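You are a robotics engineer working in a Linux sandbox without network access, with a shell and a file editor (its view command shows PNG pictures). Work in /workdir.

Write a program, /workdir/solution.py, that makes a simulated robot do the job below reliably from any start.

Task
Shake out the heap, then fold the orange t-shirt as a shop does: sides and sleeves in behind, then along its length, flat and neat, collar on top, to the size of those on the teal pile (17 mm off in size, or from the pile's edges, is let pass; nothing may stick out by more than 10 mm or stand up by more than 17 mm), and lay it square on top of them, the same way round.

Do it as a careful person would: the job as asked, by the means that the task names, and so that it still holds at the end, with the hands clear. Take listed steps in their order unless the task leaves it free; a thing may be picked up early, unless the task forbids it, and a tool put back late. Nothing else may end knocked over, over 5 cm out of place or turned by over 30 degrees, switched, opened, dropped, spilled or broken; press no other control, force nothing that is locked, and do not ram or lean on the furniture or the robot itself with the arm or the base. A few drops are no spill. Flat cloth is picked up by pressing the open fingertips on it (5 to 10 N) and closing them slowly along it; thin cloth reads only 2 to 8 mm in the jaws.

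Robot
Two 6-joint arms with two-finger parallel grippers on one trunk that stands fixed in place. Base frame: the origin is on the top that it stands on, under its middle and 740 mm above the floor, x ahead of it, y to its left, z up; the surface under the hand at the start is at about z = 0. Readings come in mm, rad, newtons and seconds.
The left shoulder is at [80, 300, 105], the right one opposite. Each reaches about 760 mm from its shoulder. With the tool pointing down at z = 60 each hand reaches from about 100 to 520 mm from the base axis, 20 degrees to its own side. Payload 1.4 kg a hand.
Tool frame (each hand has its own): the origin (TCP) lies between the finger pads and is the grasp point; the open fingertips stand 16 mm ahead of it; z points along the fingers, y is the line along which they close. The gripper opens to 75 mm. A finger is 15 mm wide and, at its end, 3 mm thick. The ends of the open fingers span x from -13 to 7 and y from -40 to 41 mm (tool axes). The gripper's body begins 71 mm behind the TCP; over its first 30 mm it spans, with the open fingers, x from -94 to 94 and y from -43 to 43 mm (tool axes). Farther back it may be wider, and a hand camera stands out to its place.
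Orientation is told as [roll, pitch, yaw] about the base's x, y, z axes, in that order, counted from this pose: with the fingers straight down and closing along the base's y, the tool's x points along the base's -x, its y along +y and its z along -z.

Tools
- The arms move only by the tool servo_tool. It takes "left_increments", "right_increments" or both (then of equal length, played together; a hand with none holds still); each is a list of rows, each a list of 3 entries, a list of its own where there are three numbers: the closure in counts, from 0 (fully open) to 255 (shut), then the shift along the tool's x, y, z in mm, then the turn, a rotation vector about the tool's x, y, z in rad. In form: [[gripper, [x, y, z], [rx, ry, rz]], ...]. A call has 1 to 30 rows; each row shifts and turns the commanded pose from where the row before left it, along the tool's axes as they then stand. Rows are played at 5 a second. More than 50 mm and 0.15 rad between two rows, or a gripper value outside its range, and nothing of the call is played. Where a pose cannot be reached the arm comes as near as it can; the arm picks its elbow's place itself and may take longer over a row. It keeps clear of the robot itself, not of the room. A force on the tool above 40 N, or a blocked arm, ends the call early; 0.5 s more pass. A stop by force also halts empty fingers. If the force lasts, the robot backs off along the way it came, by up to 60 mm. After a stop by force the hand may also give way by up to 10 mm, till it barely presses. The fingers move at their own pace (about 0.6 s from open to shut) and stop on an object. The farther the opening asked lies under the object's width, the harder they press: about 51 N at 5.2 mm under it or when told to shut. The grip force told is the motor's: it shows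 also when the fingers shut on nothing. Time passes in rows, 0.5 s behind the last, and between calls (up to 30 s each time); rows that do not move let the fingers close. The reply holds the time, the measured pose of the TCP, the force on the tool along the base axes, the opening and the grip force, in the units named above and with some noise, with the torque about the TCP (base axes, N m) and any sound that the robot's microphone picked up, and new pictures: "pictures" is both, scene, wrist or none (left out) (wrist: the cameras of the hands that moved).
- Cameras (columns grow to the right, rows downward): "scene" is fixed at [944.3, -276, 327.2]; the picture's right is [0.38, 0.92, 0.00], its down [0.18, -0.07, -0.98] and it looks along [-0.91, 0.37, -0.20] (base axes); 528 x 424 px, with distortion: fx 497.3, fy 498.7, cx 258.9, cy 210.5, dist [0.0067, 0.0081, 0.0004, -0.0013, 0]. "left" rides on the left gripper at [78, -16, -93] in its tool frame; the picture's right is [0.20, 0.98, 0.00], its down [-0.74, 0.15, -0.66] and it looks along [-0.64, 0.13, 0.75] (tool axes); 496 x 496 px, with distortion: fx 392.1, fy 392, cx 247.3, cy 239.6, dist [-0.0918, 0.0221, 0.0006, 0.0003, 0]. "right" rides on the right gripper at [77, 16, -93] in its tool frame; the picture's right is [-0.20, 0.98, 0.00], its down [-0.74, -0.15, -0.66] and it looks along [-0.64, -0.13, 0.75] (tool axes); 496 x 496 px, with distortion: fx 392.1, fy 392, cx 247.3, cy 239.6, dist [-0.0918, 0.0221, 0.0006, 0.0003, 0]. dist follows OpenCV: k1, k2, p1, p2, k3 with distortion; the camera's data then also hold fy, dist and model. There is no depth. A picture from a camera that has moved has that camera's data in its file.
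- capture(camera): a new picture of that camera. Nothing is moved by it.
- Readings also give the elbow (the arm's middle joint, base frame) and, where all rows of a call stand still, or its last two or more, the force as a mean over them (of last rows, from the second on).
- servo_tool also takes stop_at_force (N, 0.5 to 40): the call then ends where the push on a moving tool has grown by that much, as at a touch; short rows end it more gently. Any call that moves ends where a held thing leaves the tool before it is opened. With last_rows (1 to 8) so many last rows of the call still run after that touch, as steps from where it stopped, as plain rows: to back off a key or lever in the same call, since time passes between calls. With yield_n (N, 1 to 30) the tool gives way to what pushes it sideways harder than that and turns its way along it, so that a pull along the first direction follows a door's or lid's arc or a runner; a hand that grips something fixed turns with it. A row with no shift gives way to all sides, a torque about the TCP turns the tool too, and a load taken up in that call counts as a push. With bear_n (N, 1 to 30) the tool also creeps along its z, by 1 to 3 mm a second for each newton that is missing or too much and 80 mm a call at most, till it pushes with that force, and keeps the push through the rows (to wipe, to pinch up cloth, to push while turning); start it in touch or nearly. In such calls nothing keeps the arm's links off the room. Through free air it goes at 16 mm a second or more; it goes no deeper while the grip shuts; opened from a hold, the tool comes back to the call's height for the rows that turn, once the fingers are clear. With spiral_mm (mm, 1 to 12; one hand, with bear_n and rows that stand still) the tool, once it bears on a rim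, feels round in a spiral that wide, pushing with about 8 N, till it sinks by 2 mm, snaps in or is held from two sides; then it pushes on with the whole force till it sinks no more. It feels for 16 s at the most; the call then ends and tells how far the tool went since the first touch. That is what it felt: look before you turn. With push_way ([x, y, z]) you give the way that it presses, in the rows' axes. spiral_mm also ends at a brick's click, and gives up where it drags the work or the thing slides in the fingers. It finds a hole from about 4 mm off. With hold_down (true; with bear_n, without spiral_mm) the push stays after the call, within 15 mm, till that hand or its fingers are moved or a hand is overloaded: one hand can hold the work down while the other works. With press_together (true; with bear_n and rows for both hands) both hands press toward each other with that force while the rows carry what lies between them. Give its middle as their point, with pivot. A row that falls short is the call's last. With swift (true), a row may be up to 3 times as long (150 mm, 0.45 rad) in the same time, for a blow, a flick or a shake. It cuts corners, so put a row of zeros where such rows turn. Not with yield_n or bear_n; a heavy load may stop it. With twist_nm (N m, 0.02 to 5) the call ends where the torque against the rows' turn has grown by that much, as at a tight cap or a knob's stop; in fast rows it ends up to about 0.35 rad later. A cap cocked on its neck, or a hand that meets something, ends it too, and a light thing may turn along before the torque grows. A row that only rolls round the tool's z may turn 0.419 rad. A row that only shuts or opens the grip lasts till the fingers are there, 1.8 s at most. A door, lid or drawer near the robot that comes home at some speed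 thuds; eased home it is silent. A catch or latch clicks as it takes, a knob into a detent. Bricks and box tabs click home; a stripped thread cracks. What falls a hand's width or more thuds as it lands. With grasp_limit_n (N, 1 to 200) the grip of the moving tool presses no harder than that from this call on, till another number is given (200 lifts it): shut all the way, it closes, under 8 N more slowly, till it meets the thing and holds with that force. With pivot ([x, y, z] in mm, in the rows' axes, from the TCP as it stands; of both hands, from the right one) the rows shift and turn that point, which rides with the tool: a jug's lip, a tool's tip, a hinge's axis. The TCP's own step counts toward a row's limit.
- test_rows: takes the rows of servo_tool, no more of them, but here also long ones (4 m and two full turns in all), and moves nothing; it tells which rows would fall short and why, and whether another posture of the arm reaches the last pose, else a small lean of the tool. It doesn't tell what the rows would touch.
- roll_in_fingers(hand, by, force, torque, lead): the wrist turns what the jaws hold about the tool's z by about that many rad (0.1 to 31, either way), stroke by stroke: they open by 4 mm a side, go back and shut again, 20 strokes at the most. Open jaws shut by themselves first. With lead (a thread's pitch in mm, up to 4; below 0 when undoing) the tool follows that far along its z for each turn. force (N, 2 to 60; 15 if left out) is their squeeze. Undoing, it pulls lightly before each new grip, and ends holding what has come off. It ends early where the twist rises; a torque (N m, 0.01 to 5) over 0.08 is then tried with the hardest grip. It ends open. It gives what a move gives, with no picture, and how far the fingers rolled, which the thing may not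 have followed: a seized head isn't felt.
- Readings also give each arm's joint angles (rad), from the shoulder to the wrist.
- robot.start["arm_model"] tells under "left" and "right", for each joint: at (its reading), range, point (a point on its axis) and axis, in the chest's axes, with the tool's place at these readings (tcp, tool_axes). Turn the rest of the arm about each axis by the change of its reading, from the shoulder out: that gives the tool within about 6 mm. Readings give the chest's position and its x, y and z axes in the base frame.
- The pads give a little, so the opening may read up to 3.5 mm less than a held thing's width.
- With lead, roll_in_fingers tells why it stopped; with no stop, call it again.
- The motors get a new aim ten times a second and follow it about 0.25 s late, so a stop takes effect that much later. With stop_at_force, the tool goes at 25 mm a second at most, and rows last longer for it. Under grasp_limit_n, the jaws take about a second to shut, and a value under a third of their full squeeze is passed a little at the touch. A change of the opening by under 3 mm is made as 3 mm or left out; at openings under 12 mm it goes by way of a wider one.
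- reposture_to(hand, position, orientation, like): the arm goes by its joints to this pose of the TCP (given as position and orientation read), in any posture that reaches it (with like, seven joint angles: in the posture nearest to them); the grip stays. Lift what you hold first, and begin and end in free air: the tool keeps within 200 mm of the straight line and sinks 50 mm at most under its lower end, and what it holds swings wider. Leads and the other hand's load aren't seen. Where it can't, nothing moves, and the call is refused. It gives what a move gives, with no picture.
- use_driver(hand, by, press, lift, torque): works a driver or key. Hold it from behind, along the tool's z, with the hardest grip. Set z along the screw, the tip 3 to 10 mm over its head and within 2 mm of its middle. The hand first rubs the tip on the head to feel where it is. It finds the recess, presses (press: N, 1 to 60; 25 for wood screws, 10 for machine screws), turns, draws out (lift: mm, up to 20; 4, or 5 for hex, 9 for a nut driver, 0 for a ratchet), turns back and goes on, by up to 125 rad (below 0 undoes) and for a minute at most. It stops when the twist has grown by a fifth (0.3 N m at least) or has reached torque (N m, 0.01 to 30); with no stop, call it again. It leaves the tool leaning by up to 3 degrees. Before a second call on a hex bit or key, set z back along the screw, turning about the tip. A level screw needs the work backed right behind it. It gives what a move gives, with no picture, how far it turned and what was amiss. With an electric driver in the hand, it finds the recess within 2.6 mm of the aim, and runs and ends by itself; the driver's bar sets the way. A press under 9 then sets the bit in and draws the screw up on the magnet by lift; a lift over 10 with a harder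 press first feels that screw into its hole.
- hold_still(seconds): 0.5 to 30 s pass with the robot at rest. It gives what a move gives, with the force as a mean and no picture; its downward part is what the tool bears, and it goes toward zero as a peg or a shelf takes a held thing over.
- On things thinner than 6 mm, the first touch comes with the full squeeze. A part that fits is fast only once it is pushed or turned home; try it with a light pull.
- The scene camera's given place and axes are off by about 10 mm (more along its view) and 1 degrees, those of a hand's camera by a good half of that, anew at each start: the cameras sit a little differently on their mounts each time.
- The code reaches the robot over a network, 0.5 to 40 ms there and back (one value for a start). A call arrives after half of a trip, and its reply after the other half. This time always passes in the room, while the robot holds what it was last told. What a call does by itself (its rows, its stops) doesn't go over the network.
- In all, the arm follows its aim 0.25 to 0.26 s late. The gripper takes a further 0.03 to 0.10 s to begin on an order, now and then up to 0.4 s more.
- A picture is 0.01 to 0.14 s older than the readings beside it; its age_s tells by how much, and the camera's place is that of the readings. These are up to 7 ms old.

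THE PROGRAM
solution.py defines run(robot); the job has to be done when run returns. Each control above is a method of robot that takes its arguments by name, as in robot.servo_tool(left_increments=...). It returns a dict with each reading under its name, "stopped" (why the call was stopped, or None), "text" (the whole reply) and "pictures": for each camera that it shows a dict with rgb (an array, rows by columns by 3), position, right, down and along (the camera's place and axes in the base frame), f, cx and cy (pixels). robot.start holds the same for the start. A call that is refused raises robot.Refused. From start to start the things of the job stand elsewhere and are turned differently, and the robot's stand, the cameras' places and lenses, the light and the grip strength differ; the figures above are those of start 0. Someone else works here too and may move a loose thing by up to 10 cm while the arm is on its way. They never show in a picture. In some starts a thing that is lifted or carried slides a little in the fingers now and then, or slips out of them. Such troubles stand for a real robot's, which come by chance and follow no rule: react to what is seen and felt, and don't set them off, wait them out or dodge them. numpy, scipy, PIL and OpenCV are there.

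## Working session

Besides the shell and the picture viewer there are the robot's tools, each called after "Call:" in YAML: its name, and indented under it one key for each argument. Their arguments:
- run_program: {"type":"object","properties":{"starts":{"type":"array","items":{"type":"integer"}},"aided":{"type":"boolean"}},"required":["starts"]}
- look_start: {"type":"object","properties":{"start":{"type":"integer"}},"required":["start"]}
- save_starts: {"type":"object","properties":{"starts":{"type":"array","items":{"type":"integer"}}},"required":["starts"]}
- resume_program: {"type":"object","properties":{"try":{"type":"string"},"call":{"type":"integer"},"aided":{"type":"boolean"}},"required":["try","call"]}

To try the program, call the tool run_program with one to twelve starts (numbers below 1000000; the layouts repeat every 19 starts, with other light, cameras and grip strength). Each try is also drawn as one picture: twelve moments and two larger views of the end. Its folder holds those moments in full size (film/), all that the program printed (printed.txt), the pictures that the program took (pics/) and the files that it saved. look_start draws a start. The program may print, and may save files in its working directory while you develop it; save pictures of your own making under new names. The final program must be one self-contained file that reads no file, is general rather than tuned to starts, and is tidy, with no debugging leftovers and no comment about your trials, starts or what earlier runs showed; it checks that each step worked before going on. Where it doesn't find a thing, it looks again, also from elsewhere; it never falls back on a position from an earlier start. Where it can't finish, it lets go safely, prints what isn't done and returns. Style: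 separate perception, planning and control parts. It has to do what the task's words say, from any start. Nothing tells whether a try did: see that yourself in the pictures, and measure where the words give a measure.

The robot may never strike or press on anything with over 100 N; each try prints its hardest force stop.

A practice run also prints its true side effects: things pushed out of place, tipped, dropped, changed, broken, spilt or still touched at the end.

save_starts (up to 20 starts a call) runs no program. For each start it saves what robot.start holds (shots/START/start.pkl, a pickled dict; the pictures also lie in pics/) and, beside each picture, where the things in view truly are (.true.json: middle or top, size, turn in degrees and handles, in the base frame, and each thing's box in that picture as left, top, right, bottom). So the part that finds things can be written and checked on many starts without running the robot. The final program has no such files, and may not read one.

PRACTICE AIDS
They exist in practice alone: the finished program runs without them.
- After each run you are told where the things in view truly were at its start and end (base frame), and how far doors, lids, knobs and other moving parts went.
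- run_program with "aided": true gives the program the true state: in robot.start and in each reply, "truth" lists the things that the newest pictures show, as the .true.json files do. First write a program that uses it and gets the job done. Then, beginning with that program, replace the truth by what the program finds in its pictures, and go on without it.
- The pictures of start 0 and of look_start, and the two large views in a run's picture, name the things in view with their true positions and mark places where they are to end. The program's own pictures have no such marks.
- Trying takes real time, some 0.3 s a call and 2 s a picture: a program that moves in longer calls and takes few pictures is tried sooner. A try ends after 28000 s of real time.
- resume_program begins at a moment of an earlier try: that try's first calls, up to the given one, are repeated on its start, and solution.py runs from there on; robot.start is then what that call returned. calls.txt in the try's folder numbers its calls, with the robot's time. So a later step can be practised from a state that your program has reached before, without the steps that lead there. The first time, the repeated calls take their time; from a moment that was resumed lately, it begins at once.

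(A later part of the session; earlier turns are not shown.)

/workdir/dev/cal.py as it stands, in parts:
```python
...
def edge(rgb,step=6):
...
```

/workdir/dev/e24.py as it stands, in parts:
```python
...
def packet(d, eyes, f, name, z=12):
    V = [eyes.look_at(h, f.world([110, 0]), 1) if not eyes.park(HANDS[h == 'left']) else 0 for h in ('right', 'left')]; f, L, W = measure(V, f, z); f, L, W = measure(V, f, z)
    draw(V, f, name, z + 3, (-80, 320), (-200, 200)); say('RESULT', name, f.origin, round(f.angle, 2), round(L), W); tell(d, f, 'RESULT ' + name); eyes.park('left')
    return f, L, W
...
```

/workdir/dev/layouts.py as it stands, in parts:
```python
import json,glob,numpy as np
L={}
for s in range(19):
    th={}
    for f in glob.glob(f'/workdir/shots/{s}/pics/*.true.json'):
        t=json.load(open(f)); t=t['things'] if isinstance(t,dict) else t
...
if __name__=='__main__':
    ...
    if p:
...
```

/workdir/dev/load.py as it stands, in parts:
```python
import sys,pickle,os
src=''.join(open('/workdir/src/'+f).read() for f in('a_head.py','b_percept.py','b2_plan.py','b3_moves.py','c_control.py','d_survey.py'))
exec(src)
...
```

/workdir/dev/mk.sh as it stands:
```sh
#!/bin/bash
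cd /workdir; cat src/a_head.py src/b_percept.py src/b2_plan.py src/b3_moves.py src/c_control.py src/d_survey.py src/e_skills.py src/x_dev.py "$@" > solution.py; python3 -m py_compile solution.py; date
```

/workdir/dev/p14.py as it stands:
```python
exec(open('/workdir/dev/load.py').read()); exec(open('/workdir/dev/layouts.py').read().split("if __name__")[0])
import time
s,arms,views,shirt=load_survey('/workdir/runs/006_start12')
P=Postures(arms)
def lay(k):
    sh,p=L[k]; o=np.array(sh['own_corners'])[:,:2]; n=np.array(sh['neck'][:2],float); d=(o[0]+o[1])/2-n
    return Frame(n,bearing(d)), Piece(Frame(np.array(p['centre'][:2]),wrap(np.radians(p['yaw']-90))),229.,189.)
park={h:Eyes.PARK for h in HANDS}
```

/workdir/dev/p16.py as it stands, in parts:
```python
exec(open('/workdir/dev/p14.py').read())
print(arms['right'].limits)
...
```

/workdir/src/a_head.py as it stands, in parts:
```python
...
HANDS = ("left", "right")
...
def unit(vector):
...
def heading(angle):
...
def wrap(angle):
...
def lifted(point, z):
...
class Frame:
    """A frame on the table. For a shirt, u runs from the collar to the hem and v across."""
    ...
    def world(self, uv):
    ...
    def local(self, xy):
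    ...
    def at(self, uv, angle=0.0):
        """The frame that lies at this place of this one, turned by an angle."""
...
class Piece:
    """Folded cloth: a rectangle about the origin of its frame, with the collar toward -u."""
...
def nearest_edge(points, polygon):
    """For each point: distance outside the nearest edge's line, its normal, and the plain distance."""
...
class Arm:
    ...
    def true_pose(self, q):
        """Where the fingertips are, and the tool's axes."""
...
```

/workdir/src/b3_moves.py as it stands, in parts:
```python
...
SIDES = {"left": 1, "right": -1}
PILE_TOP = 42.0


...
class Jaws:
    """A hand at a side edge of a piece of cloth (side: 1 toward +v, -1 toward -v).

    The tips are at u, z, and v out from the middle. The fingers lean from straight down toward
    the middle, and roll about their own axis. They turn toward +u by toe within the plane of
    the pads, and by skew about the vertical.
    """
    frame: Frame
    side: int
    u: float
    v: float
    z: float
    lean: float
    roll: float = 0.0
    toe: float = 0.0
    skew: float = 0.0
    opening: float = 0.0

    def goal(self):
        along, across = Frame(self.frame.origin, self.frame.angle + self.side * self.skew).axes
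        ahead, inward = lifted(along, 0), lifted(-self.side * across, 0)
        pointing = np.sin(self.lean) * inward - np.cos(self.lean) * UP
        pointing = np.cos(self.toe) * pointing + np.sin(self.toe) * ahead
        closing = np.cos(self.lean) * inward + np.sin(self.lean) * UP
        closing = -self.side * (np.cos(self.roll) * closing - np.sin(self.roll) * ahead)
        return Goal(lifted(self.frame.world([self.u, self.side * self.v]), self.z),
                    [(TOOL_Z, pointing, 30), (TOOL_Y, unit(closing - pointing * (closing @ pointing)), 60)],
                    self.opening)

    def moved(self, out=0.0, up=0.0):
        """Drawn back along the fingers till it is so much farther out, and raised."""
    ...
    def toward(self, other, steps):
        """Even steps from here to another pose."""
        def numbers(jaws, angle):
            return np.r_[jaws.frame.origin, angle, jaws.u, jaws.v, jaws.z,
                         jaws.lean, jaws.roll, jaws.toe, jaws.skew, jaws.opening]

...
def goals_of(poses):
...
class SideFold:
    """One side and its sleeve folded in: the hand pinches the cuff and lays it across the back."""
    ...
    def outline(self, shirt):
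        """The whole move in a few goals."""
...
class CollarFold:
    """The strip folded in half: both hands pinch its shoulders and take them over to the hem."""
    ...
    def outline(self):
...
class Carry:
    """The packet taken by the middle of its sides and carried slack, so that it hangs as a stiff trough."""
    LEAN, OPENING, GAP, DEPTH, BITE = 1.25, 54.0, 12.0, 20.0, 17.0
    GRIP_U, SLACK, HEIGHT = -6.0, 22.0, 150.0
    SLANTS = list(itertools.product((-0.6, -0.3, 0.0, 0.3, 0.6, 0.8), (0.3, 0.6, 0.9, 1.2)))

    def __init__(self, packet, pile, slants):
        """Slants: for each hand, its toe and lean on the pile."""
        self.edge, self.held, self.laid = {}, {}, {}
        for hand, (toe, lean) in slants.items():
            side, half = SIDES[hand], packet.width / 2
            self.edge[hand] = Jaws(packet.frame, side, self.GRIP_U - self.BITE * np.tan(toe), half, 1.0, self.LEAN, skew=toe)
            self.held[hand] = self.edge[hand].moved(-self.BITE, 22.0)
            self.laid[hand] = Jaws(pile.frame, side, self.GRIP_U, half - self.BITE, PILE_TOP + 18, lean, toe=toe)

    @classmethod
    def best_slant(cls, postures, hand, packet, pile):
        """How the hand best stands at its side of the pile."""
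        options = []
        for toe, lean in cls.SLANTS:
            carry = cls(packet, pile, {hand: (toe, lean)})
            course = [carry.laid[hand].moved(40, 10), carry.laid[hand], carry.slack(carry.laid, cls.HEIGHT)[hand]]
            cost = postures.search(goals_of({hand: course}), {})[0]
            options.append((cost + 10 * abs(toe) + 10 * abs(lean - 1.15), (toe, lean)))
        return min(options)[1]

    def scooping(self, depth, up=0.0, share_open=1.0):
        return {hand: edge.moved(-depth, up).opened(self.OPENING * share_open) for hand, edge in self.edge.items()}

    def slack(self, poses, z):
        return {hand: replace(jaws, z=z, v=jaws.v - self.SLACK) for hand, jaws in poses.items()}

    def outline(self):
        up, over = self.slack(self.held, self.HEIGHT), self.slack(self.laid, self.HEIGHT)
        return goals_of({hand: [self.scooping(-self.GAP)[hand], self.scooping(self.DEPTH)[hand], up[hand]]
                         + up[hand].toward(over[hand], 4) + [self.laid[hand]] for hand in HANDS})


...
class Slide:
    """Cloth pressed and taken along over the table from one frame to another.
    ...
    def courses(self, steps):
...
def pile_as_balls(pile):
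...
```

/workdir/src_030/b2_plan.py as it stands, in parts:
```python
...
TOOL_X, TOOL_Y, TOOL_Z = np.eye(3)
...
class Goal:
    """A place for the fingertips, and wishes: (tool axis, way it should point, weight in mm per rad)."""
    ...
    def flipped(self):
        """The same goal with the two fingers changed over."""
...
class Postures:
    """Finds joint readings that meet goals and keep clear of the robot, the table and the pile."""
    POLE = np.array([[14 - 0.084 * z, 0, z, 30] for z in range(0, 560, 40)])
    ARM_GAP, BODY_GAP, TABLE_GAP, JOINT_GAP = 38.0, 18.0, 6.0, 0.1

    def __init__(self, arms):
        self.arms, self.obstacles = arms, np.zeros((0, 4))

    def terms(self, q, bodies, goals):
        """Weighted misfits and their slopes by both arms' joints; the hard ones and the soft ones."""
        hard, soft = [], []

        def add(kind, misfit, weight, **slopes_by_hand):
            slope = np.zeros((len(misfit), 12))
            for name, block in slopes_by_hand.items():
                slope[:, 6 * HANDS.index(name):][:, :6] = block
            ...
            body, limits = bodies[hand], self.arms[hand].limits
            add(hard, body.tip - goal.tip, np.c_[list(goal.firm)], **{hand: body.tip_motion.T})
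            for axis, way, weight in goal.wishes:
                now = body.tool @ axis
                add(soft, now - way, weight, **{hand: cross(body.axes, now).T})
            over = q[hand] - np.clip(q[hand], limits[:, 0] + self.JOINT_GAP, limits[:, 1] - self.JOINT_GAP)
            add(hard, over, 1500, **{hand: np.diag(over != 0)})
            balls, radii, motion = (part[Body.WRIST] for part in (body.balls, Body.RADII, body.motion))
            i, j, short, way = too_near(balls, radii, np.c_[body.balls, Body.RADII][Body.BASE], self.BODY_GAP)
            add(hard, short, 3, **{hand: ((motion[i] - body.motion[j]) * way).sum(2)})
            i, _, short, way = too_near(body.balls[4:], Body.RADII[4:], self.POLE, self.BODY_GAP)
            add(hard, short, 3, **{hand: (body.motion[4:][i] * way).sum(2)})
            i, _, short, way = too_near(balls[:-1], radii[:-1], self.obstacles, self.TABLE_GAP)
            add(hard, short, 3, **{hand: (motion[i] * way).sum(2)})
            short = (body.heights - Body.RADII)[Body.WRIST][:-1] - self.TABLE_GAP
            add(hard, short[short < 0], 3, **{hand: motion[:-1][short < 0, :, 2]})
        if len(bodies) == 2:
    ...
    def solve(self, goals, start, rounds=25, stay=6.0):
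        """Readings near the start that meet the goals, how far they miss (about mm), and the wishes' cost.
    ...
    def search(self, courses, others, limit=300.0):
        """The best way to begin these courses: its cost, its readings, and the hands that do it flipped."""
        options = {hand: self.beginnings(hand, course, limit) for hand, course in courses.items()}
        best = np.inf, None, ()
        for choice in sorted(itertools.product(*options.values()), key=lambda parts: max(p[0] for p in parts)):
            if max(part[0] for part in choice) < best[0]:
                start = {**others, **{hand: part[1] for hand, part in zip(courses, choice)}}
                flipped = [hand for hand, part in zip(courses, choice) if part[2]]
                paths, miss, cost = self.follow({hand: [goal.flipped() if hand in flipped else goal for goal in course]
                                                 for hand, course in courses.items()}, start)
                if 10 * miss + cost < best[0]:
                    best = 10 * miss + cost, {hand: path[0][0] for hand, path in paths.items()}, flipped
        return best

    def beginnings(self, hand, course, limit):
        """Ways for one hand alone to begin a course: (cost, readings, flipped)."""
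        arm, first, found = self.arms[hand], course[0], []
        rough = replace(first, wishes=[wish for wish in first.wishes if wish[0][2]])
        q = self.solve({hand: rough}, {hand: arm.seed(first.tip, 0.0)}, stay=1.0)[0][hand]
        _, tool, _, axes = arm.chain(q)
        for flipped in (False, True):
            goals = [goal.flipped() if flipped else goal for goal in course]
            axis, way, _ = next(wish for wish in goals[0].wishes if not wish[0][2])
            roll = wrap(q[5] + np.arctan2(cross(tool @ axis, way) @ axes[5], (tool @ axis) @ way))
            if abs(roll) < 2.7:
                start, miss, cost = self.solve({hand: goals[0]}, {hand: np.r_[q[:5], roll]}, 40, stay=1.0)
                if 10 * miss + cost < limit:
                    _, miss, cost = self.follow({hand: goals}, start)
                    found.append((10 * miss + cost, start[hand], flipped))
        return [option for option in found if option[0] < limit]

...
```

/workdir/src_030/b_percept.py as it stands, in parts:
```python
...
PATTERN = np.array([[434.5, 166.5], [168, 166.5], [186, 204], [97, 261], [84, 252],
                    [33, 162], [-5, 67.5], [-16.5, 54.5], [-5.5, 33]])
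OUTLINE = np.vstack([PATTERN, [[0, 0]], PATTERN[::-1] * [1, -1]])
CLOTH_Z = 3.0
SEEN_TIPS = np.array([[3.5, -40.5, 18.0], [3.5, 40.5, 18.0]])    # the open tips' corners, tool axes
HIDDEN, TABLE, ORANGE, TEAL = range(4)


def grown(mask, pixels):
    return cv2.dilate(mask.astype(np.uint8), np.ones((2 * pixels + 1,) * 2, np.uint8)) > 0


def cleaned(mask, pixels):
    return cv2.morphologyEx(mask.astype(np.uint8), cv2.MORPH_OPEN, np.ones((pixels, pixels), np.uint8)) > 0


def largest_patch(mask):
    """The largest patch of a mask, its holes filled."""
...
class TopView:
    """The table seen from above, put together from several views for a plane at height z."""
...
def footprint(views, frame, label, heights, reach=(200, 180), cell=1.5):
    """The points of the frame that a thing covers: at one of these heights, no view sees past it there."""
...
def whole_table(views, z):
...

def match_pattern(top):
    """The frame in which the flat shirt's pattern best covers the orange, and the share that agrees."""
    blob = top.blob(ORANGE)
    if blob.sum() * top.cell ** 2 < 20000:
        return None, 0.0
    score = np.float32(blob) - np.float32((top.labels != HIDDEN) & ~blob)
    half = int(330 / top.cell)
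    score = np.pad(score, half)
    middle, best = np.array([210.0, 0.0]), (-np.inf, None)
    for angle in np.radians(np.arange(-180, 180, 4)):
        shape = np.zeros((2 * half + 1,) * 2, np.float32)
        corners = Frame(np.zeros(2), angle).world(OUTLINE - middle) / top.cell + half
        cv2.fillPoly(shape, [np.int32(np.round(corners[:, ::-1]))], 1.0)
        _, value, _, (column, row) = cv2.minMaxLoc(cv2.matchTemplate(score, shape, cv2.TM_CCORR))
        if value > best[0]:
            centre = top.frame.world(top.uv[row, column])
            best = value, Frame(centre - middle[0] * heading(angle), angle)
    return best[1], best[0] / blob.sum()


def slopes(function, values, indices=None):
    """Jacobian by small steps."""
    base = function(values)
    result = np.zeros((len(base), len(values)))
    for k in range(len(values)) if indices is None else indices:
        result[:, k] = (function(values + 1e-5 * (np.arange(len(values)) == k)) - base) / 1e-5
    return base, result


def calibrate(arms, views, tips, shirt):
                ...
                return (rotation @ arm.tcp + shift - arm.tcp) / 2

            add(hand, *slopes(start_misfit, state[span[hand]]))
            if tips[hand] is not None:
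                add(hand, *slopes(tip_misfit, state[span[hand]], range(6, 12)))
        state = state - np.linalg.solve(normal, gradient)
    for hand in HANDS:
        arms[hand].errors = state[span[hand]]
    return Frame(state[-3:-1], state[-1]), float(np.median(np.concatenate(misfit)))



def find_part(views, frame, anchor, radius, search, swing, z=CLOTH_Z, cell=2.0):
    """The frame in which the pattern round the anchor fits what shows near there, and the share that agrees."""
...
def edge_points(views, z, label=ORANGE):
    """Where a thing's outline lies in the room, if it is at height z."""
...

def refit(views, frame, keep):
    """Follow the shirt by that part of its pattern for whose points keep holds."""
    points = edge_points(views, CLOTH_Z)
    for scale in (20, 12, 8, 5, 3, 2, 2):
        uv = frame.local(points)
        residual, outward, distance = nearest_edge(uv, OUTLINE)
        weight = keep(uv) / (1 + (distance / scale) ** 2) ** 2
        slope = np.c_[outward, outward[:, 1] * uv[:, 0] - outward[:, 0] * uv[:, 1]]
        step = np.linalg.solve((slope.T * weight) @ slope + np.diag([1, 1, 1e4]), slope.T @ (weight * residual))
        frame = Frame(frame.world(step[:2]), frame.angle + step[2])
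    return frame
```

```bash
cd /workdir && python3 - <<'EOF'
s=open('src/b_percept.py').read()
s=s.replace('''OUTLINE = np.vstack([PATTERN, [[0, 0]], PATTERN[::-1] * [1, -1]])
CLOTH_Z = 3.0
''','''FOLDED_HALF = np.vstack([[[434.5, 90], [4, 90]], PATTERN[-3:]])
CLOTH_Z, PILE_TOP = 3.0, 42.0
''')
s=s.replace('''HIDDEN, TABLE, ORANGE, TEAL = range(4)

''','''HIDDEN, TABLE, ORANGE, TEAL = range(4)


def shirt_outline(folded=()):
    """The shirt's outline with these of its sides (1 toward +v, -1 toward -v) folded in."""
    plus, minus = (FOLDED_HALF if side in folded else PATTERN for side in (1, -1))
    return np.vstack([plus, [[0, 0]], minus[::-1] * [1, -1]])


OUTLINE = shirt_outline()

''',1)
i=s.index('def match_pattern(top):'); j=s.index('def slopes(')
s=s[:i]+'''def match_outline(top, outline, angles):
    """The frame in which an outline best covers the orange; the share of the orange that agrees, and of the outline."""
    blob = top.blob(ORANGE)
    if blob.sum() * top.cell ** 2 < 10000:
        return None, 0.0, 0.0
    score = np.float32(blob) - np.float32((top.labels != HIDDEN) & ~blob)
    half = int(330 / top.cell)
    score = np.pad(score, half)
    middle, best = (outline.min(0) + outline.max(0)) / 2, (-np.inf, None, 0)
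    for angle in angles:
        shape, turned = np.zeros((2 * half + 1,) * 2, np.float32), Frame(np.zeros(2), angle)
        corners = turned.world(outline - middle) / top.cell + half
        cv2.fillPoly(shape, [np.int32(np.round(corners[:, ::-1]))], 1.0)
        _, value, _, (column, row) = cv2.minMaxLoc(cv2.matchTemplate(score, shape, cv2.TM_CCORR))
        if value > best[0]:
            best = value, Frame(top.frame.world(top.uv[row, column]) - turned.world(middle), angle), shape.sum()
    return best[1], best[0] / blob.sum(), best[0] / best[2]


'''+s[j:]
s=s.replace('''float(np.median(np.concatenate(misfit)))



def find_part''','''float(np.median(np.concatenate(misfit)))


def find_part''')
i=s.index('def refit(')
s=s[:i]+'''def refit(views, frame, folded=()):
    """Fit the shirt's frame closely to the parts of its outline that are not folded."""
    points = edge_points(views, CLOTH_Z)
    for scale in (20, 12, 8, 5, 3, 2, 2):
        uv = frame.local(points)
        residual, outward, distance = nearest_edge(uv, OUTLINE)
        weight = ((np.abs(uv[:, 1]) < 58) | ~np.isin(np.sign(uv[:, 1]), folded)) / (1 + (distance / scale) ** 2) ** 2
        slope = np.c_[outward, outward[:, 1] * uv[:, 0] - outward[:, 0] * uv[:, 1]]
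        step = np.linalg.solve((slope.T * weight) @ slope + np.diag([1, 1, 1e4]), slope.T @ (weight * residual))
        frame = frame.at(step[:2], step[2])
    return frame


def cloth_points(views, frame, z):
    """The points about a frame that the orange cloth covers, if its edges are at height z."""
    top = TopView(views, frame, (-300, 520), (-300, 300), z)
    return frame.world(top.uv[top.blob(ORANGE)])


def side_edges(points, frame, stations):
    """How far the points reach toward -v and +v at each of these values of u."""
    uv = frame.local(points)
    cuts = [uv[np.abs(uv[:, 0] - u) < 5, 1] for u in stations]
    return np.array([[cut.min(), cut.max()] if len(cut) else [0.0, 0.0] for cut in cuts])


def fit_piece(points, angle):
    """The rectangle, at about this angle, whose sides follow those of the points and whose ends bound them."""
    frame = Frame(points.mean(0), angle)
    for _ in range(3):
        first, last = np.percentile(frame.local(points)[:, 0], [0.1, 99.5])
        stations = first + (last - first) * np.linspace(0.14, 0.88, 15)
        edges = side_edges(points, frame, stations)
        slope, offset = np.polyfit(stations - (first + last) / 2, edges.mean(1), 1)
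        frame = frame.at([(first + last) / 2, offset], np.arctan(slope))
    return Piece(frame, last - first, float(np.median(edges[:, 1] - edges[:, 0])))


def rough_pile(views):
    """Where the teal pile about lies, with its long axis; which end has the collars is left open."""
    top = whole_table(views, PILE_TOP - 10)
    points = np.float32(top.uv[top.blob(TEAL)])
    if len(points) * top.cell ** 2 < 10000:
        return None
    centre, size, degrees = cv2.minAreaRect(points)
    return Frame(np.array(centre), np.radians(degrees + 90 * (size[1] > size[0])))


def fit_pile(views, frame):
    """The pile's top shirt, from views over its corners. Its collar end is hollow between the neck's points."""
    points = frame.world(footprint(views, frame, TEAL, np.arange(PILE_TOP - 14, PILE_TOP, 4)))
    if len(points) < 5000:
        return None
    pile = min((fit_piece(points, frame.angle + angle) for angle in (0, np.pi / 2)), key=lambda piece: piece.width)
    uv = pile.frame.local(points)
    middle, flanks = uv[np.abs(uv[:, 1]) < 20, 0], uv[np.abs(np.abs(uv[:, 1]) - 52) < 12, 0]
    collar_ahead = flanks.max() - middle.max() > middle.min() - flanks.min()
    return replace(pile, frame=Frame(pile.frame.origin, wrap(pile.frame.angle + np.pi * collar_ahead)))
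'''
open('src/b_percept.py','w').write(s)
s=open('src/b3_moves.py').read()
s=s.replace('PILE_TOP = 42.0\n','')
open('src/b3_moves.py','w').write(s)

s=open('src/b2_plan.py').read()
s=s.replace('''    ARM_GAP, BODY_GAP, TABLE_GAP, JOINT_GAP = 38.0, 18.0, 6.0, 0.1

    def __init__(self, arms):
        self.arms, self.obstacles = arms, np.zeros((0, 4))
''','''    ARM_GAP, TABLE_GAP, JOINT_GAP = 38.0, 6.0, 0.1

    def __init__(self, arms, body_gap=18.0):
        self.arms, self.body_gap, self.obstacles = arms, body_gap, np.zeros((0, 4))
''').replace('self.BODY_GAP','self.body_gap')
s=s.replace('''        options = {hand: self.beginnings(hand, course, limit) for hand, course in courses.items()}
        best = np.inf, None, ()
''','''        options, best = {}, (np.inf, None, ())
        for hand, course in courses.items():
            options[hand] = self.beginnings(hand, course, limit)
            if not options[hand]:
                return best
''')
s=s.replace('''        arm, first, found = self.arms[hand], course[0], []
''','''        arm, first, found = self.arms[hand], course[0], []
        if not all(self.REACH[0] < np.linalg.norm(goal.tip[:2] - arm.foot) < self.REACH[1] for goal in course):
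            return found
''').replace('''JOINT_GAP = 38.0, 6.0, 0.1
''','''JOINT_GAP = 38.0, 6.0, 0.1
    REACH = 120.0, 800.0
''')
open('src/b2_plan.py','w').write(s)
EOF
cat > src/b4_room.py <<'EOF'


# ---------------------------------------------------------------- planning: where the cloth should lie

class Room:
    """Finds places for the cloth: on the table, clear of the robot and the pile, and handy for the arms."""
    PLATE = np.array([[-40, -98], [40, -98], [40, 0], [40, 98], [-40, 98]])
    OVERHANG, CLEAR, EASY = 30.0, 8.0, 22.0

    def __init__(self, arms, shirt):
        self.postures = Postures(arms, body_gap=30.0)
        pole = Postures.POLE[0, :2] + 45 * heading(np.linspace(-1.5, 1.5, 7)).T
        self.robot = np.vstack([pole] + [arm.foot + self.PLATE for arm in arms.values()])
        self.table = self.taken = np.vstack([self.robot, shirt.world(OUTLINE)])

    def set_pile(self, pile):
        """The table is known to reach all round the robot, the pile and the shirt's first place."""
        corners = pile.frame.world(pile.outline * 1.08)
        self.taken = np.vstack([self.robot, *np.linspace(corners, np.roll(corners, 1, 0), 6)])
        self.table = cv2.convexHull(np.float32(np.vstack([self.table, corners])))[:, 0].astype(float)
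        self.postures.obstacles = pile_as_balls(pile)

    def holds(self, frame, outline, clear=CLEAR):
        if nearest_edge(frame.world(outline), self.table)[0].max() > self.OVERHANG:
            return False
        return all(cv2.pointPolygonTest(np.float32(outline), point, True) < -clear
                   for point in frame.local(self.taken).tolist())

    def best_place(self, frame, outline, angles, span, needs, limit):
        """The frame near this one in which the cloth serves each of the needs at the least cost, or None.

        A need gives, for a frame, the outlines of moves of which one must be possible.
        """
        corners, middle = frame.world(outline), (outline.min(0) + outline.max(0)) / 2
        shifts = np.arange(-span, span + 1, 20.0)
        places = [Frame(frame.world(middle) + shift, frame.angle + angle).at(-middle)
                  for *shift, angle in itertools.product(shifts, shifts, angles)]
        efforts = np.array([0.15 * np.linalg.norm(place.world(outline) - corners, axis=1).mean() for place in places])
        best, lowest = None, np.inf
        for k in np.argsort(efforts):
            bound = min(limit, lowest - efforts[k] - 3)
            if bound <= self.EASY:
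                break
            if self.holds(places[k], outline) and self.holds(frame.toward(places[k], 2)[1], outline, -20.0):
                cost = max(self.EASY, cost_of(self.postures, needs, places[k], bound))
                if cost < bound:
                    best, lowest = places[k], cost + efforts[k]
        return best


def cost_of(postures, needs, frame, limit):
    """What the hardest of the needs costs with the cloth in this frame; any cost over the limit is as bad."""
    worst = 0.0
    for need in needs:
        if worst < limit:
            worst = max(worst, min(postures.search(outline, {}, limit)[0] for outline in need(frame)))
    return worst


def plan_slide(postures, piece, end, z):
    """How a piece is best taken to another frame: by two hands, or else by one that leads it."""
    start, inner = piece.frame, np.array([piece.length, piece.width]) / 2 - 40
    lines = np.arange(6) * np.pi / 6
    options = []
    if piece.length < 300:
        options += [(0.0, {hand: (np.zeros(2), line)}) for hand in HANDS for line in lines]
    else:
        pairs = [([0, 1], [0, -1]), ([-0.4, 1], [-0.4, -1])] if piece.width > 250 else [([0.9, 0], [-0.6, 0])]
        options += [(0.0, {"left": (inner * left, line), "right": (inner * right, line)})
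                    for left, right in pairs for line in lines[::3]]
        way = start.toward(end, 2)[1].axes @ (end.origin - start.origin)
        moment = (end.angle - start.angle) * (piece.length ** 2 + piece.width ** 2) / 12
        for point in itertools.product(*np.linspace(-inner, inner, 9).T):
            astray = abs(point[0] * way[1] - point[1] * way[0] - moment) - 0.4 * way @ point
            options += [(100 + 0.5 * astray / max(np.linalg.norm(way), 1.0), {hand: (np.array(point), 0.0)})
                        for hand in HANDS]
    best, lowest = None, np.inf
    for penalty, presses in sorted(options, key=lambda option: option[0]):
        if penalty < lowest:
            slide = Slide(start, end, presses, z)
            cost = postures.search(slide.outline(), {}, 40.0)[0]
            if cost < 40 and cost + penalty < lowest:
                best, lowest = slide, cost + penalty
    return best
EOF
sed -i "s/'b3_moves.py','c_control.py','d_survey.py'/'b3_moves.py','b4_room.py','c_control.py'/" dev/load.py
cat > dev/p17.py <<'EOF'
exec(open('/workdir/dev/p14.py').read())
def fmt(f): return 'None' if f is None else '(%d,%d,%.2f)'%(*f.origin,f.angle)
def sl(s): return None if s is None else {h[0]:p[0].round().tolist() for h,p in s.presses.items()}
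for k in map(int,sys.argv[1:]):
    sh,pile=lay(k); P.obstacles=pile_as_balls(pile); t=time.time()
    room=Room(arms,sh); room.set_pile(pile)
    side=lambda sg: (lambda f:[{h:SideFold(sg,sg<0).outline(f)} for h in HANDS])
    collar=lambda f:[CollarFold(Piece(f.at([209,0]),451.,178.)).outline()]
    collar=lambda f:[CollarFold(Piece(f.at([201,0]),436.,178.)).outline()]
    out=[k,fmt(sh),[round(min(999,cost_of(P,[n],sh,300))) for n in (side(-1),side(1),collar)]]
    for needs in ([side(1),side(-1),collar],[side(1),side(-1)]):
        if cost_of(P,needs,sh,35)<35: out.append('stay'); break
        f=room.best_place(sh,OUTLINE,np.linspace(-.3,.3,7),140,needs,40); out+=[fmt(f),round(time.time()-t)]
        if f is not None:
            out+=[[round(min(999,cost_of(P,[n],f,300))) for n in (side(-1),side(1),collar)],sl(plan_slide(P,Piece(sh.at([209,0]),451.,333.),f.at([209,0]),3.))]; sh=f; break
    st=Piece(sh.at([201,0]),436.,178.); need=lambda f:[CollarFold(replace(st,frame=f)).outline()]
    if cost_of(P,[need],st.frame,35)>35:
        f=room.best_place(st.frame,st.outline,np.linspace(-.9,.9,13),200,[need],70); out+=['| strip',fmt(f and f.at([-218,0])),round(time.time()-t)]
        if f: out+=[round(cost_of(P,[need],f,300)),sl(plan_slide(P,st,f,8.))]; st=replace(st,frame=f)
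    pk=Piece(st.frame.at([218+22-113,0],np.pi),226.,182.)
    slants={h:Carry.best_slant(P,h,pk,pile) for h in HANDS}
    need=lambda f:[Carry(replace(pk,frame=f),pile,slants).outline()]
    f=room.best_place(pk.frame,pk.outline,np.r_[-1,1][:,None].dot(np.linspace(1.8,3.4,9)[None]).ravel(),120,[need],45)
    out+=['| packet',fmt(pk.frame),fmt(f),round(time.time()-t)]
    if f: out+=[round(cost_of(P,[need],f,300)),sl(plan_slide(P,pk,f,8.))]
    print(*out,round(time.time()-t),flush=True)
EOF
(timeout 550 python3 dev/p17.py 0 1 2 4 5 6 7 8 9 3 > /tmp/a.txt 2>&1 & timeout 550 python3 dev/p17.py  10 11 13 14 15 17 16 18 > /tmp/b.txt 2>&1; wait); cat /tmp/a.txt /tmp/b.txt
```

```text
0 (88,53,-0.20) [4, 6, 28] stay | packet (409,-12,2.94) (389,-12,4.74) 3 20 {'r': [0.0, 0.0]} 4
1 (99,-95,0.05) [10, 4, 59] (99,-34,0.05) 7 [11, 5, 21] {'l': [-74.0, 126.0], 'r': [-74.0, -126.0]} | packet (426,-19,3.19) (406,0,4.99) 10 23 {'l': [0.0, 0.0]} 10
2 (85,-32,0.03) [13, 5, 23] stay | packet (412,-22,3.17) (392,-22,4.97) 3 11 {'r': [0.0, 0.0]} 4
4 (88,-35,0.01) [15, 5, 24] stay | packet (415,-30,3.16) (395,-10,4.96) 12 27 {'r': [0.0, 0.0]} 13
5 (74,0,0.04) [8, 5, 19] stay | packet (401,12,3.18) (381,12,4.98) 3 13 {'l': [0.0, 0.0]} 4
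6 (94,-74,0.00) [37, 4, 46] (114,-34,0.00) 5 [11, 5, 20] {'l': [-74.0, 126.0], 'r': [-74.0, -126.0]} | packet (441,-32,3.15) (381,-12,4.95) 8 8 {'l': [0.0, 0.0]} 9
7 (73,37,-0.10) [4, 8, 27] stay | packet (399,5,3.05) (379,5,4.85) 3 11 {'l': [0.0, 0.0]} 4
8 (98,29,-0.16) [7, 7, 17] stay | packet (421,-23,2.98) (401,-23,4.78) 3 21 {'r': [0.0, 0.0]} 4
9 (75,24,-0.08) [7, 6, 26] stay | packet (402,0,3.07) (382,0,4.87) 4 26 {'l': [0.0, 0.0]} 4
3 (256,-502,0.79) [4, 999, 124] None 13 (261,-466,0.69) 13 [4, 11, 132] {'l': [0.0, 126.0], 'r': [0.0, -126.0]} | strip (175,-401,0.39) 71 61 {'r': [-178.0, 49.0]} | packet (494,-270,3.53) (434,-250,5.33) 77 26 {'r': [0.0, 0.0]} 78
10 (95,-104,0.16) [5, 4, 61] (92,-43,0.06) 6 [15, 5, 24] {'l': [0.0, 126.0], 'r': [0.0, -126.0]} | packet (419,-22,3.20) (399,-42,5.00) 9 18 {'r': [0.0, 0.0]} 10
11 (98,-86,-0.01) [50, 5, 55] (118,-46,-0.01) 5 [10, 5, 23] {'l': [-74.0, 126.0], 'r': [-74.0, -126.0]} | packet (445,-47,3.14) (385,-47,4.94) 8 21 {'r': [0.0, 0.0]} 9
13 (102,-46,-0.09) [32, 5, 28] stay | packet (428,-75,3.05) (408,-55,4.85) 5 26 {'r': [0.0, 0.0]} 6
14 (131,-165,0.04) [4, 4, 999] (91,-44,0.04) 19 [18, 5, 28] {'l': [-74.0, 126.0], 'r': [-74.0, -126.0]} | packet (418,-30,3.19) (398,-30,4.99) 22 23 {'r': [0.0, 0.0]} 23
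15 (83,-57,0.07) [17, 4, 31] stay | packet (410,-33,3.21) (390,-33,5.01) 3 20 {'r': [0.0, 0.0]} 4
17 (79,-3,0.01) [7, 7, 19] stay | packet (406,0,3.15) (386,0,4.95) 3 8 {'l': [0.0, 0.0]} 4
16 (354,-511,1.01) [12, 10, 441] None 34 stay | strip (161,-347,0.41) 125 55 {'r': [-89.0, 49.0]} | packet (478,-211,3.55) (398,-191,5.35) 132 24 {'r': [0.0, 0.0]} 132
18 (343,-491,0.97) [9, 10, 135] None 33 stay | strip (187,-393,0.52) 125 63 {'r': [-134.0, 49.0]} | packet (487,-222,3.66) (487,-222,5.46) 128 22 {'r': [0.0, 0.0]} 128
```

```bash
cd /workdir && python3 - <<'EOF'
s=open('src/b3_moves.py').read()
s=s.replace('''    the pads, and by skew about the vertical.
''','''    the pads, and by skew about the vertical. Care tells how closely these angles have to be met.
''')
s=s.replace('''    opening: float = 0.0

    def goal(self):''','''    opening: float = 0.0
    care: float = 1.0

    def goal(self):''')
s=s.replace('''        return Goal(lifted(self.frame.world([self.u, self.side * self.v]), self.z),
                    [(TOOL_Z, pointing, 30), (TOOL_Y, unit(closing - pointing * (closing @ pointing)), 60)],
                    self.opening)''','''        closing = unit(closing - pointing * (closing @ pointing))
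        return Goal(lifted(self.frame.world([self.u, self.side * self.v]), self.z),
                    [(TOOL_Z, pointing, 30 * self.care), (TOOL_Y, closing, 60 * self.care)], self.opening)''')
s=s.replace("jaws.toe, jaws.skew, jaws.opening]","jaws.toe, jaws.skew, jaws.opening, jaws.care]")
s=s.replace('''            self.edge[hand] = Jaws(packet.frame, side, self.GRIP_U - self.BITE * np.tan(toe), half, 1.0, self.LEAN, skew=toe)
''','''            self.edge[hand] = Jaws(packet.frame, side, self.GRIP_U - self.BITE * np.tan(toe), half, 1.0, self.LEAN,
                                   skew=toe, care=4.0)
''')
s=s.replace('''            self.laid[hand] = Jaws(pile.frame, side, self.GRIP_U, half - self.BITE, PILE_TOP + 18, lean, toe=toe)
''','''            self.laid[hand] = Jaws(pile.frame, side, self.GRIP_U, half - self.BITE - self.BEND * (self.LEAN - lean),
                                   PILE_TOP + 18, lean, toe=toe, care=2.0)
''')
s=s.replace("GRIP_U, SLACK, HEIGHT = -6.0, 22.0, 150.0","GRIP_U, SLACK, HEIGHT, BEND = -6.0, 22.0, 150.0, 6.0")
s=s.replace("replace(jaws, z=z, v=jaws.v - self.SLACK)","replace(jaws, z=z, v=jaws.v - self.SLACK, care=1.0)")
open('src/b3_moves.py','w').write(s)
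EOF
cat > dev/p18.py <<'EOF'
exec(open('/workdir/dev/p14.py').read())
for k in map(int,sys.argv[1:]):
    sh,pile=lay(k); P.obstacles=pile_as_balls(pile); t=time.time()
    pk=Piece(Frame(np.array([330.,-20]),0.),226.,182.)
    sl={h:Carry.best_slant(P,h,pk,pile) for h in HANDS}
    print(k,sl)
    for x,y in ((410,-20),(370,-20),(330,-20)) if sh.origin[1]>-300 else ((470,-220),(400,-200)):
        print('   ',x,y,[round(min(999,P.search(Carry(replace(pk,frame=Frame(np.array([x,y],float),a)),pile,sl).outline(),{})[0])) for a in np.arange(-2.1,.7,.3)])
EOF
(python3 dev/p18.py 0 2 4 9 3 > /tmp/a.txt & python3 dev/p18.py  11 13 14 16 18 > /tmp/b.txt; wait); cat /tmp/a.txt /tmp/b.txt
```

```text
0 {'left': (0.6, 0.3), 'right': (0.0, 1.2)}
    410 -20 [908, 145, 92, 56, 41, 23, 23, 23, 23, 54]
    370 -20 [185, 114, 88, 48, 50, 34, 23, 23, 55, 54]
    330 -20 [169, 148, 268, 39, 47, 62, 23, 26, 134, 248]
2 {'left': (0.8, 0.6), 'right': (0.0, 1.2)}
    410 -20 [210, 120, 69, 39, 41, 23, 23, 23, 30, 57]
    370 -20 [160, 91, 66, 39, 50, 34, 23, 25, 57, 371]
    330 -20 [149, 118, 258, 36, 149, 62, 23, 63, 434, 999]
4 {'left': (0.8, 0.3), 'right': (0.0, 1.2)}
    410 -20 [210, 120, 75, 63, 62, 63, 62, 112, 116, 109]
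    370 -20 [160, 97, 66, 62, 62, 100, 88, 116, 116, 389]
    330 -20 [149, 163, 258, 62, 149, 112, 109, 109, 444, 999]
9 {'left': (0.6, 0.9), 'right': (0.3, 1.2)}
    410 -20 [312, 156, 92, 63, 38, 49, 38, 36, 25, 999]
    370 -20 [227, 118, 78, 41, 39, 62, 25, 25, 55, 390]
    330 -20 [200, 135, 999, 133, 43, 60, 48, 26, 134, 999]
3 {'left': (0.0, 0.3), 'right': (0.0, 0.9)}
    470 -220 [999, 999, 299, 222, 129, 68, 24, 39, 79, 117]
    400 -200 [999, 999, 254, 170, 999, 37, 23, 63, 93, 160]
11 {'left': (0.3, 0.9), 'right': (0.3, 1.2)}
    410 -20 [312, 458, 130, 96, 49, 49, 32, 33, 28, 25]
    370 -20 [271, 167, 114, 78, 48, 62, 24, 55, 23, 67]
    330 -20 [303, 174, 999, 153, 32, 60, 48, 52, 39, 92]
13 {'left': (0.3, 0.3), 'right': (0.0, 1.2)}
    410 -20 [999, 192, 130, 91, 60, 23, 23, 23, 23, 54]
    370 -20 [243, 160, 123, 82, 67, 35, 23, 34, 23, 77]
    330 -20 [211, 181, 290, 72, 50, 62, 23, 36, 39, 95]
14 {'left': (0.3, 0.9), 'right': (0.0, 1.2)}
    410 -20 [299, 192, 130, 91, 62, 69, 90, 129, 111, 80]
    370 -20 [243, 160, 123, 82, 83, 70, 100, 129, 125, 99]
    330 -20 [211, 181, 290, 72, 81, 93, 105, 132, 139, 95]
16 {'left': (0.0, 0.3), 'right': (0.3, 1.2)}
    470 -220 [999, 999, 316, 238, 131, 68, 27, 23, 41, 78]
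    400 -200 [999, 999, 999, 300, 999, 36, 28, 23, 48, 80]
18 {'left': (0.3, 0.3), 'right': (0.0, 1.2)}
    470 -220 [999, 999, 999, 155, 105, 31, 23, 39, 79, 117]
    400 -200 [999, 322, 999, 130, 50, 23, 23, 31, 67, 106]
```

```bash
cd /workdir && python3 - <<'EOF'
s=open('src/b3_moves.py').read()
i=s.index('    @classmethod\n    def best_slant'); j=s.index('    def scooping(')
s=s[:i]+'''    @classmethod
    def best_slants(cls, postures, packet, pile):
        """How each hand best stands at its side of the pile: as nearly level and square as its arm allows."""
        slants = {}
        for hand in HANDS:
            lowest = np.inf
            for penalty, slant in sorted((10 * abs(toe) + 14 * abs(lean - 1.15), (toe, lean)) for toe, lean in cls.SLANTS):
                if penalty < lowest:
                    cost = penalty + postures.search(cls(packet, pile, {hand: slant}).outline(), {}, lowest - penalty)[0]
                    if cost < lowest or hand not in slants:
                        slants[hand], lowest = slant, cost
        return slants

'''+s[j:]
s=s.replace('''        up, over = self.slack(self.held, self.HEIGHT), self.slack(self.laid, self.HEIGHT)
        return goals_of({hand: [self.scooping(-self.GAP)[hand], self.scooping(self.DEPTH)[hand], up[hand]]
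                         + up[hand].toward(over[hand], 4) + [self.laid[hand]] for hand in HANDS})''','''        up, over = self.slack(self.held, self.HEIGHT), self.slack(self.laid, self.HEIGHT)
        return goals_of({hand: [self.scooping(-self.GAP)[hand], self.scooping(self.DEPTH)[hand], up[hand]]
                         + up[hand].toward(over[hand], 4) + [laid, laid.moved(40, 10)] for hand, laid in self.laid.items()})''')
s=s.replace("z=z, v=jaws.v - self.SLACK, care=1.0","z=z, v=jaws.v - self.SLACK, care=0.7")
open('src/b3_moves.py','w').write(s)
EOF
cat > dev/p18.py <<'EOF'
exec(open('/workdir/dev/p14.py').read())
for k in map(int,sys.argv[1:]):
    sh,pile=lay(k); P.obstacles=pile_as_balls(pile); t=time.time()
    x,y=(410,-20) if sh.origin[1]>-300 else (450,-210)
    pk=Piece(Frame(np.array([x,y],float),-.4),226.,182.)
    sl=Carry.best_slants(P,pk,pile)
    print(k,sl,round(time.time()-t,1),[round(min(999,P.search(Carry(replace(pk,frame=Frame(np.array([x,y],float),a)),pile,sl).outline(),{})[0])) for a in np.arange(-1.2,.4,.2)],flush=True)
EOF
(python3 dev/p18.py 0 1 2 3 4 5 6 7 8 9 > /tmp/a.txt & python3 dev/p18.py  10 11 12 13 14 15 16 17 18 > /tmp/b.txt; wait); cat /tmp/a.txt /tmp/b.txt
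```

```text
0 {'left': (0.3, 0.3), 'right': (0.0, 1.2)} 1.6 [88, 63, 47, 31, 23, 23, 32, 31]
1 {'left': (0.3, 0.3), 'right': (0.0, 1.2)} 1.2 [88, 63, 47, 31, 23, 38, 217, 35]
2 {'left': (0.6, 0.6), 'right': (0.0, 1.2)} 1.5 [51, 29, 39, 31, 23, 58, 23, 23]
3 {'left': (0.0, 0.3), 'right': (0.0, 1.2)} 1.7 [201, 139, 999, 56, 28, 61, 35, 75]
4 {'left': (0.3, 0.3), 'right': (0.0, 1.2)} 1.7 [97, 73, 68, 67, 67, 73, 125, 125]
5 {'left': (0.6, 0.9), 'right': (0.0, 1.2)} 1.1 [51, 29, 39, 31, 23, 58, 23, 32]
6 {'left': (0.6, 0.9), 'right': (0.0, 1.2)} 1.2 [51, 29, 39, 31, 23, 58, 25, 25]
7 {'left': (0.3, 0.3), 'right': (0.0, 1.2)} 1.5 [88, 63, 47, 31, 23, 23, 32, 31]
8 {'left': (0.6, 0.3), 'right': (0.0, 1.2)} 1.7 [51, 29, 39, 31, 23, 58, 23, 23]
9 {'left': (0.3, 0.9), 'right': (0.0, 1.2)} 1.5 [88, 63, 47, 41, 32, 41, 41, 41]
10 {'left': (0.3, 0.3), 'right': (0.0, 1.2)} 1.4 [88, 63, 47, 39, 36, 39, 39, 40]
11 {'left': (0.3, 1.2), 'right': (0.0, 1.2)} 1.0 [88, 63, 47, 31, 23, 24, 32, 31]
12 {'left': (0.6, 0.3), 'right': (0.0, 1.2)} 1.2 [999, 999, 999, 999, 999, 999, 999, 999]
13 {'left': (0.6, 0.6), 'right': (0.0, 1.2)} 1.3 [51, 29, 39, 31, 23, 58, 23, 25]
14 {'left': (0.0, 1.2), 'right': (0.0, 1.2)} 1.0 [125, 100, 101, 100, 89, 78, 85, 134]
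15 {'left': (0.3, 0.9), 'right': (0.8, 1.2)} 1.6 [88, 62, 36, 32, 25, 45, 33, 22]
16 {'left': (0.0, 0.3), 'right': (0.3, 1.2)} 2.3 [237, 152, 999, 57, 43, 45, 23, 29]
17 {'left': (0.3, 0.3), 'right': (0.0, 1.2)} 1.6 [88, 63, 47, 31, 23, 23, 32, 31]
18 {'left': (0.0, 0.3), 'right': (0.0, 1.2)} 2.1 [201, 139, 999, 56, 35, 61, 35, 61]
```

```bash
cd /workdir && cat >> dev/p14.py <<'EOF'
def breakdown(o,limit=2000):
    c,q,fl=P.search(o,{},limit); print('cost',round(min(c,9999)),fl)
    if q is None: return
    rows={h:[] for h in o}
    for gs in zip(*o.values()):
        gs={h:(g.flipped() if h in fl else g) for h,g in zip(o,gs)}
        q,m,cst=P.solve(gs,q)
        for h,g in gs.items():
            tool=arms[h].true_pose(q[h])[1]
            rows[h].append('%.0f/%.2f,%.2f'%(m,*[np.arccos(np.clip((tool@w[0])@w[1],-1,1)) for w in g.wishes])+(str(q[h][3:]) if m>1 or cst>20 else ''))
    for h in o: print('  ',h[0],' '.join(rows[h]))
EOF
cat > dev/p19.py <<'EOF'
exec(open('/workdir/dev/p14.py').read())
for k,sl,x,y,a in ((4,(.3,.3),410,-20,-.4),(4,(.8,.3),410,-20,-.4),(14,(0,1.2),410,-20,-.4),(14,(.3,1.2),400,-70,-.4),(2,(.6,.6),410,-20,-.2),(2,(.6,.6),410,-20,-.4),(1,(.3,.3),410,-20,0)):
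    sh,pile=lay(k); P.obstacles=pile_as_balls(pile)
    print(k,sl,x,y,a,end=' '); breakdown(Carry(Piece(Frame(np.array([x,y],float),a),226.,182.),pile,{'left':sl,'right':(0,1.2)}).outline())
EOF
python3 dev/p19.py
```

```text
4 (0.3, 0.3) 410 -20 -0.4 cost 67 ['right']
   l 2/0.02,0.02[0.5 0.3 0.2] 2/0.02,0.02[0.3 0.3 0.4] 0/0.03,0.01 0/0.12,0.01 0/0.12,0.02 0/0.29,0.08 1/0.31,0.14 3/0.05,0.00[ 1.4  1.2 -1.3] 3/0.08,0.03[ 1.4  1.2 -1.3]
   r 2/0.03,0.02[-1.1  0.7 -1.9] 2/0.02,0.02[-1.1  0.8 -1.8] 0/0.09,0.07 0/0.06,0.01 0/0.05,0.01 0/0.05,0.02 1/0.56,0.16 3/0.69,0.01[-0.2  0.9 -1.5] 3/0.71,0.01[-0.4  0.9 -1.5]
4 (0.8, 0.3) 410 -20 -0.4 cost 64 ['right']
   l 2/0.02,0.02[-0.7  0.6  1.1] 2/0.02,0.02[-0.8  0.7  1.2] 1/0.36,0.24[-0.9  0.4  1.5] 0/0.12,0.04 0/0.14,0.02 0/0.06,0.03 0/0.13,0.11 2/0.04,0.00[ 1.3  0.7 -1.5] 2/0.05,0.01[ 1.4  0.7 -1.5]
   r 2/0.03,0.02[-1.1  0.7 -1.9] 2/0.02,0.02[-1.1  0.8 -1.8] 1/0.26,0.19[-1.   1.1 -1.7] 0/0.03,0.02 0/0.05,0.01 0/0.05,0.02 0/0.48,0.04 2/0.65,0.02[-0.2  0.9 -1.5] 2/0.67,0.01[-0.4  0.9 -1.5]
14 (0, 1.2) 410 -20 -0.4 cost 89 ['right']
   l 6/0.09,0.10[ 1.4  0.4 -0.3] 2/0.02,0.02[ 1.4  0.3 -0.4] 0/0.09,0.00 0/0.08,0.01 0/0.13,0.01 0/0.22,0.02 0/0.32,0.03 0/0.20,0.03 0/0.34,0.05[ 1.4  0.5 -0.8]
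   r 6/0.03,0.02[-1.1  0.7 -1.9] 2/0.02,0.02[-1.1  0.8 -1.8] 0/0.04,0.04 0/0.00,0.00 0/0.01,0.00 0/0.02,0.01 0/0.04,0.01 0/0.00,0.00 0/0.02,0.01[-0.4  0.8 -2. ]
14 (0.3, 1.2) 400 -70 -0.4 cost 110 ['right']
   l 6/0.02,0.02[0.2 0.4 0.5] 2/0.02,0.02[-0.   0.4  0.7] 1/0.04,0.01 0/0.03,0.01 0/0.07,0.01 0/0.13,0.01 0/0.16,0.02 0/0.01,0.00 0/0.08,0.01
   r 6/0.02,0.20[-0.7  0.5 -2. ] 2/0.02,0.05[-1.   0.6 -2. ] 1/0.15,0.16 0/0.02,0.02 0/0.00,0.00 0/0.02,0.01 0/0.04,0.01 0/0.00,0.00 0/0.02,0.01
2 (0.6, 0.6) 410 -20 -0.2 cost 58 ['right']
   l 3/0.02,0.02[-0.8  0.6  1.1] 2/0.02,0.02[-0.8  0.7  1.2] 2/0.37,0.25[-0.9  0.4  1.6] 0/0.12,0.05 0/0.17,0.01 0/0.14,0.02 0/0.13,0.04 0/0.00,0.00 0/0.04,0.01
   r 3/0.16,0.08[-1.1  0.6 -2. ] 2/0.09,0.05[-1.   0.7 -2. ] 2/0.08,0.04[-0.4  0.6 -2. ] 0/0.04,0.00 0/0.04,0.00 0/0.03,0.01 0/0.04,0.03 0/0.00,0.00 0/0.00,0.00
2 (0.6, 0.6) 410 -20 -0.4 cost 23 ['right']
   l 2/0.02,0.02[-0.4  0.5  0.8] 2/0.02,0.02[-0.5  0.5  1. ] 0/0.03,0.02 0/0.11,0.02 1/0.16,0.01[0.8 0.6 0.1] 0/0.15,0.02 0/0.13,0.04 0/0.00,0.00 0/0.04,0.01
   r 2/0.03,0.02[-1.1  0.7 -1.9] 2/0.02,0.02[-1.1  0.8 -1.8] 0/0.09,0.07 0/0.04,0.01 1/0.03,0.01[-0.5  1.3 -1.6] 0/0.03,0.01 0/0.04,0.03 0/0.00,0.00 0/0.00,0.00
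1 (0.3, 0.3) 410 -20 0 cost 217 ['left']
   l 2/0.01,0.02[-1.   0.7 -2. ] 2/0.02,0.02[-1.   0.8 -1.9] 0/0.03,0.03 0/0.35,0.14 0/0.63,0.46[ 0.4  1.4 -2. ] 0/0.71,0.90[ 0.6  1.6 -2. ] 2/0.67,1.46[ 0.5  1.2 -2. ] 5/0.94,1.28[-0.5  1.3 -2. ] 6/1.08,1.24[-0.9  1.1 -2. ]
   r 2/0.02,0.02[0.4 0.3 0.2] 2/0.01,0.02[0.2 0.4 0.4] 0/0.03,0.01 0/0.10,0.02 0/0.07,0.02[-0.2  0.8  1.3] 0/0.09,0.02[-0.3  1.   1.4] 2/0.25,0.10[-0.3  1.1  1.6] 5/0.05,0.02[-0.5  1.3  1.5] 6/0.00,0.00[-0.6  1.3  1.5]
```

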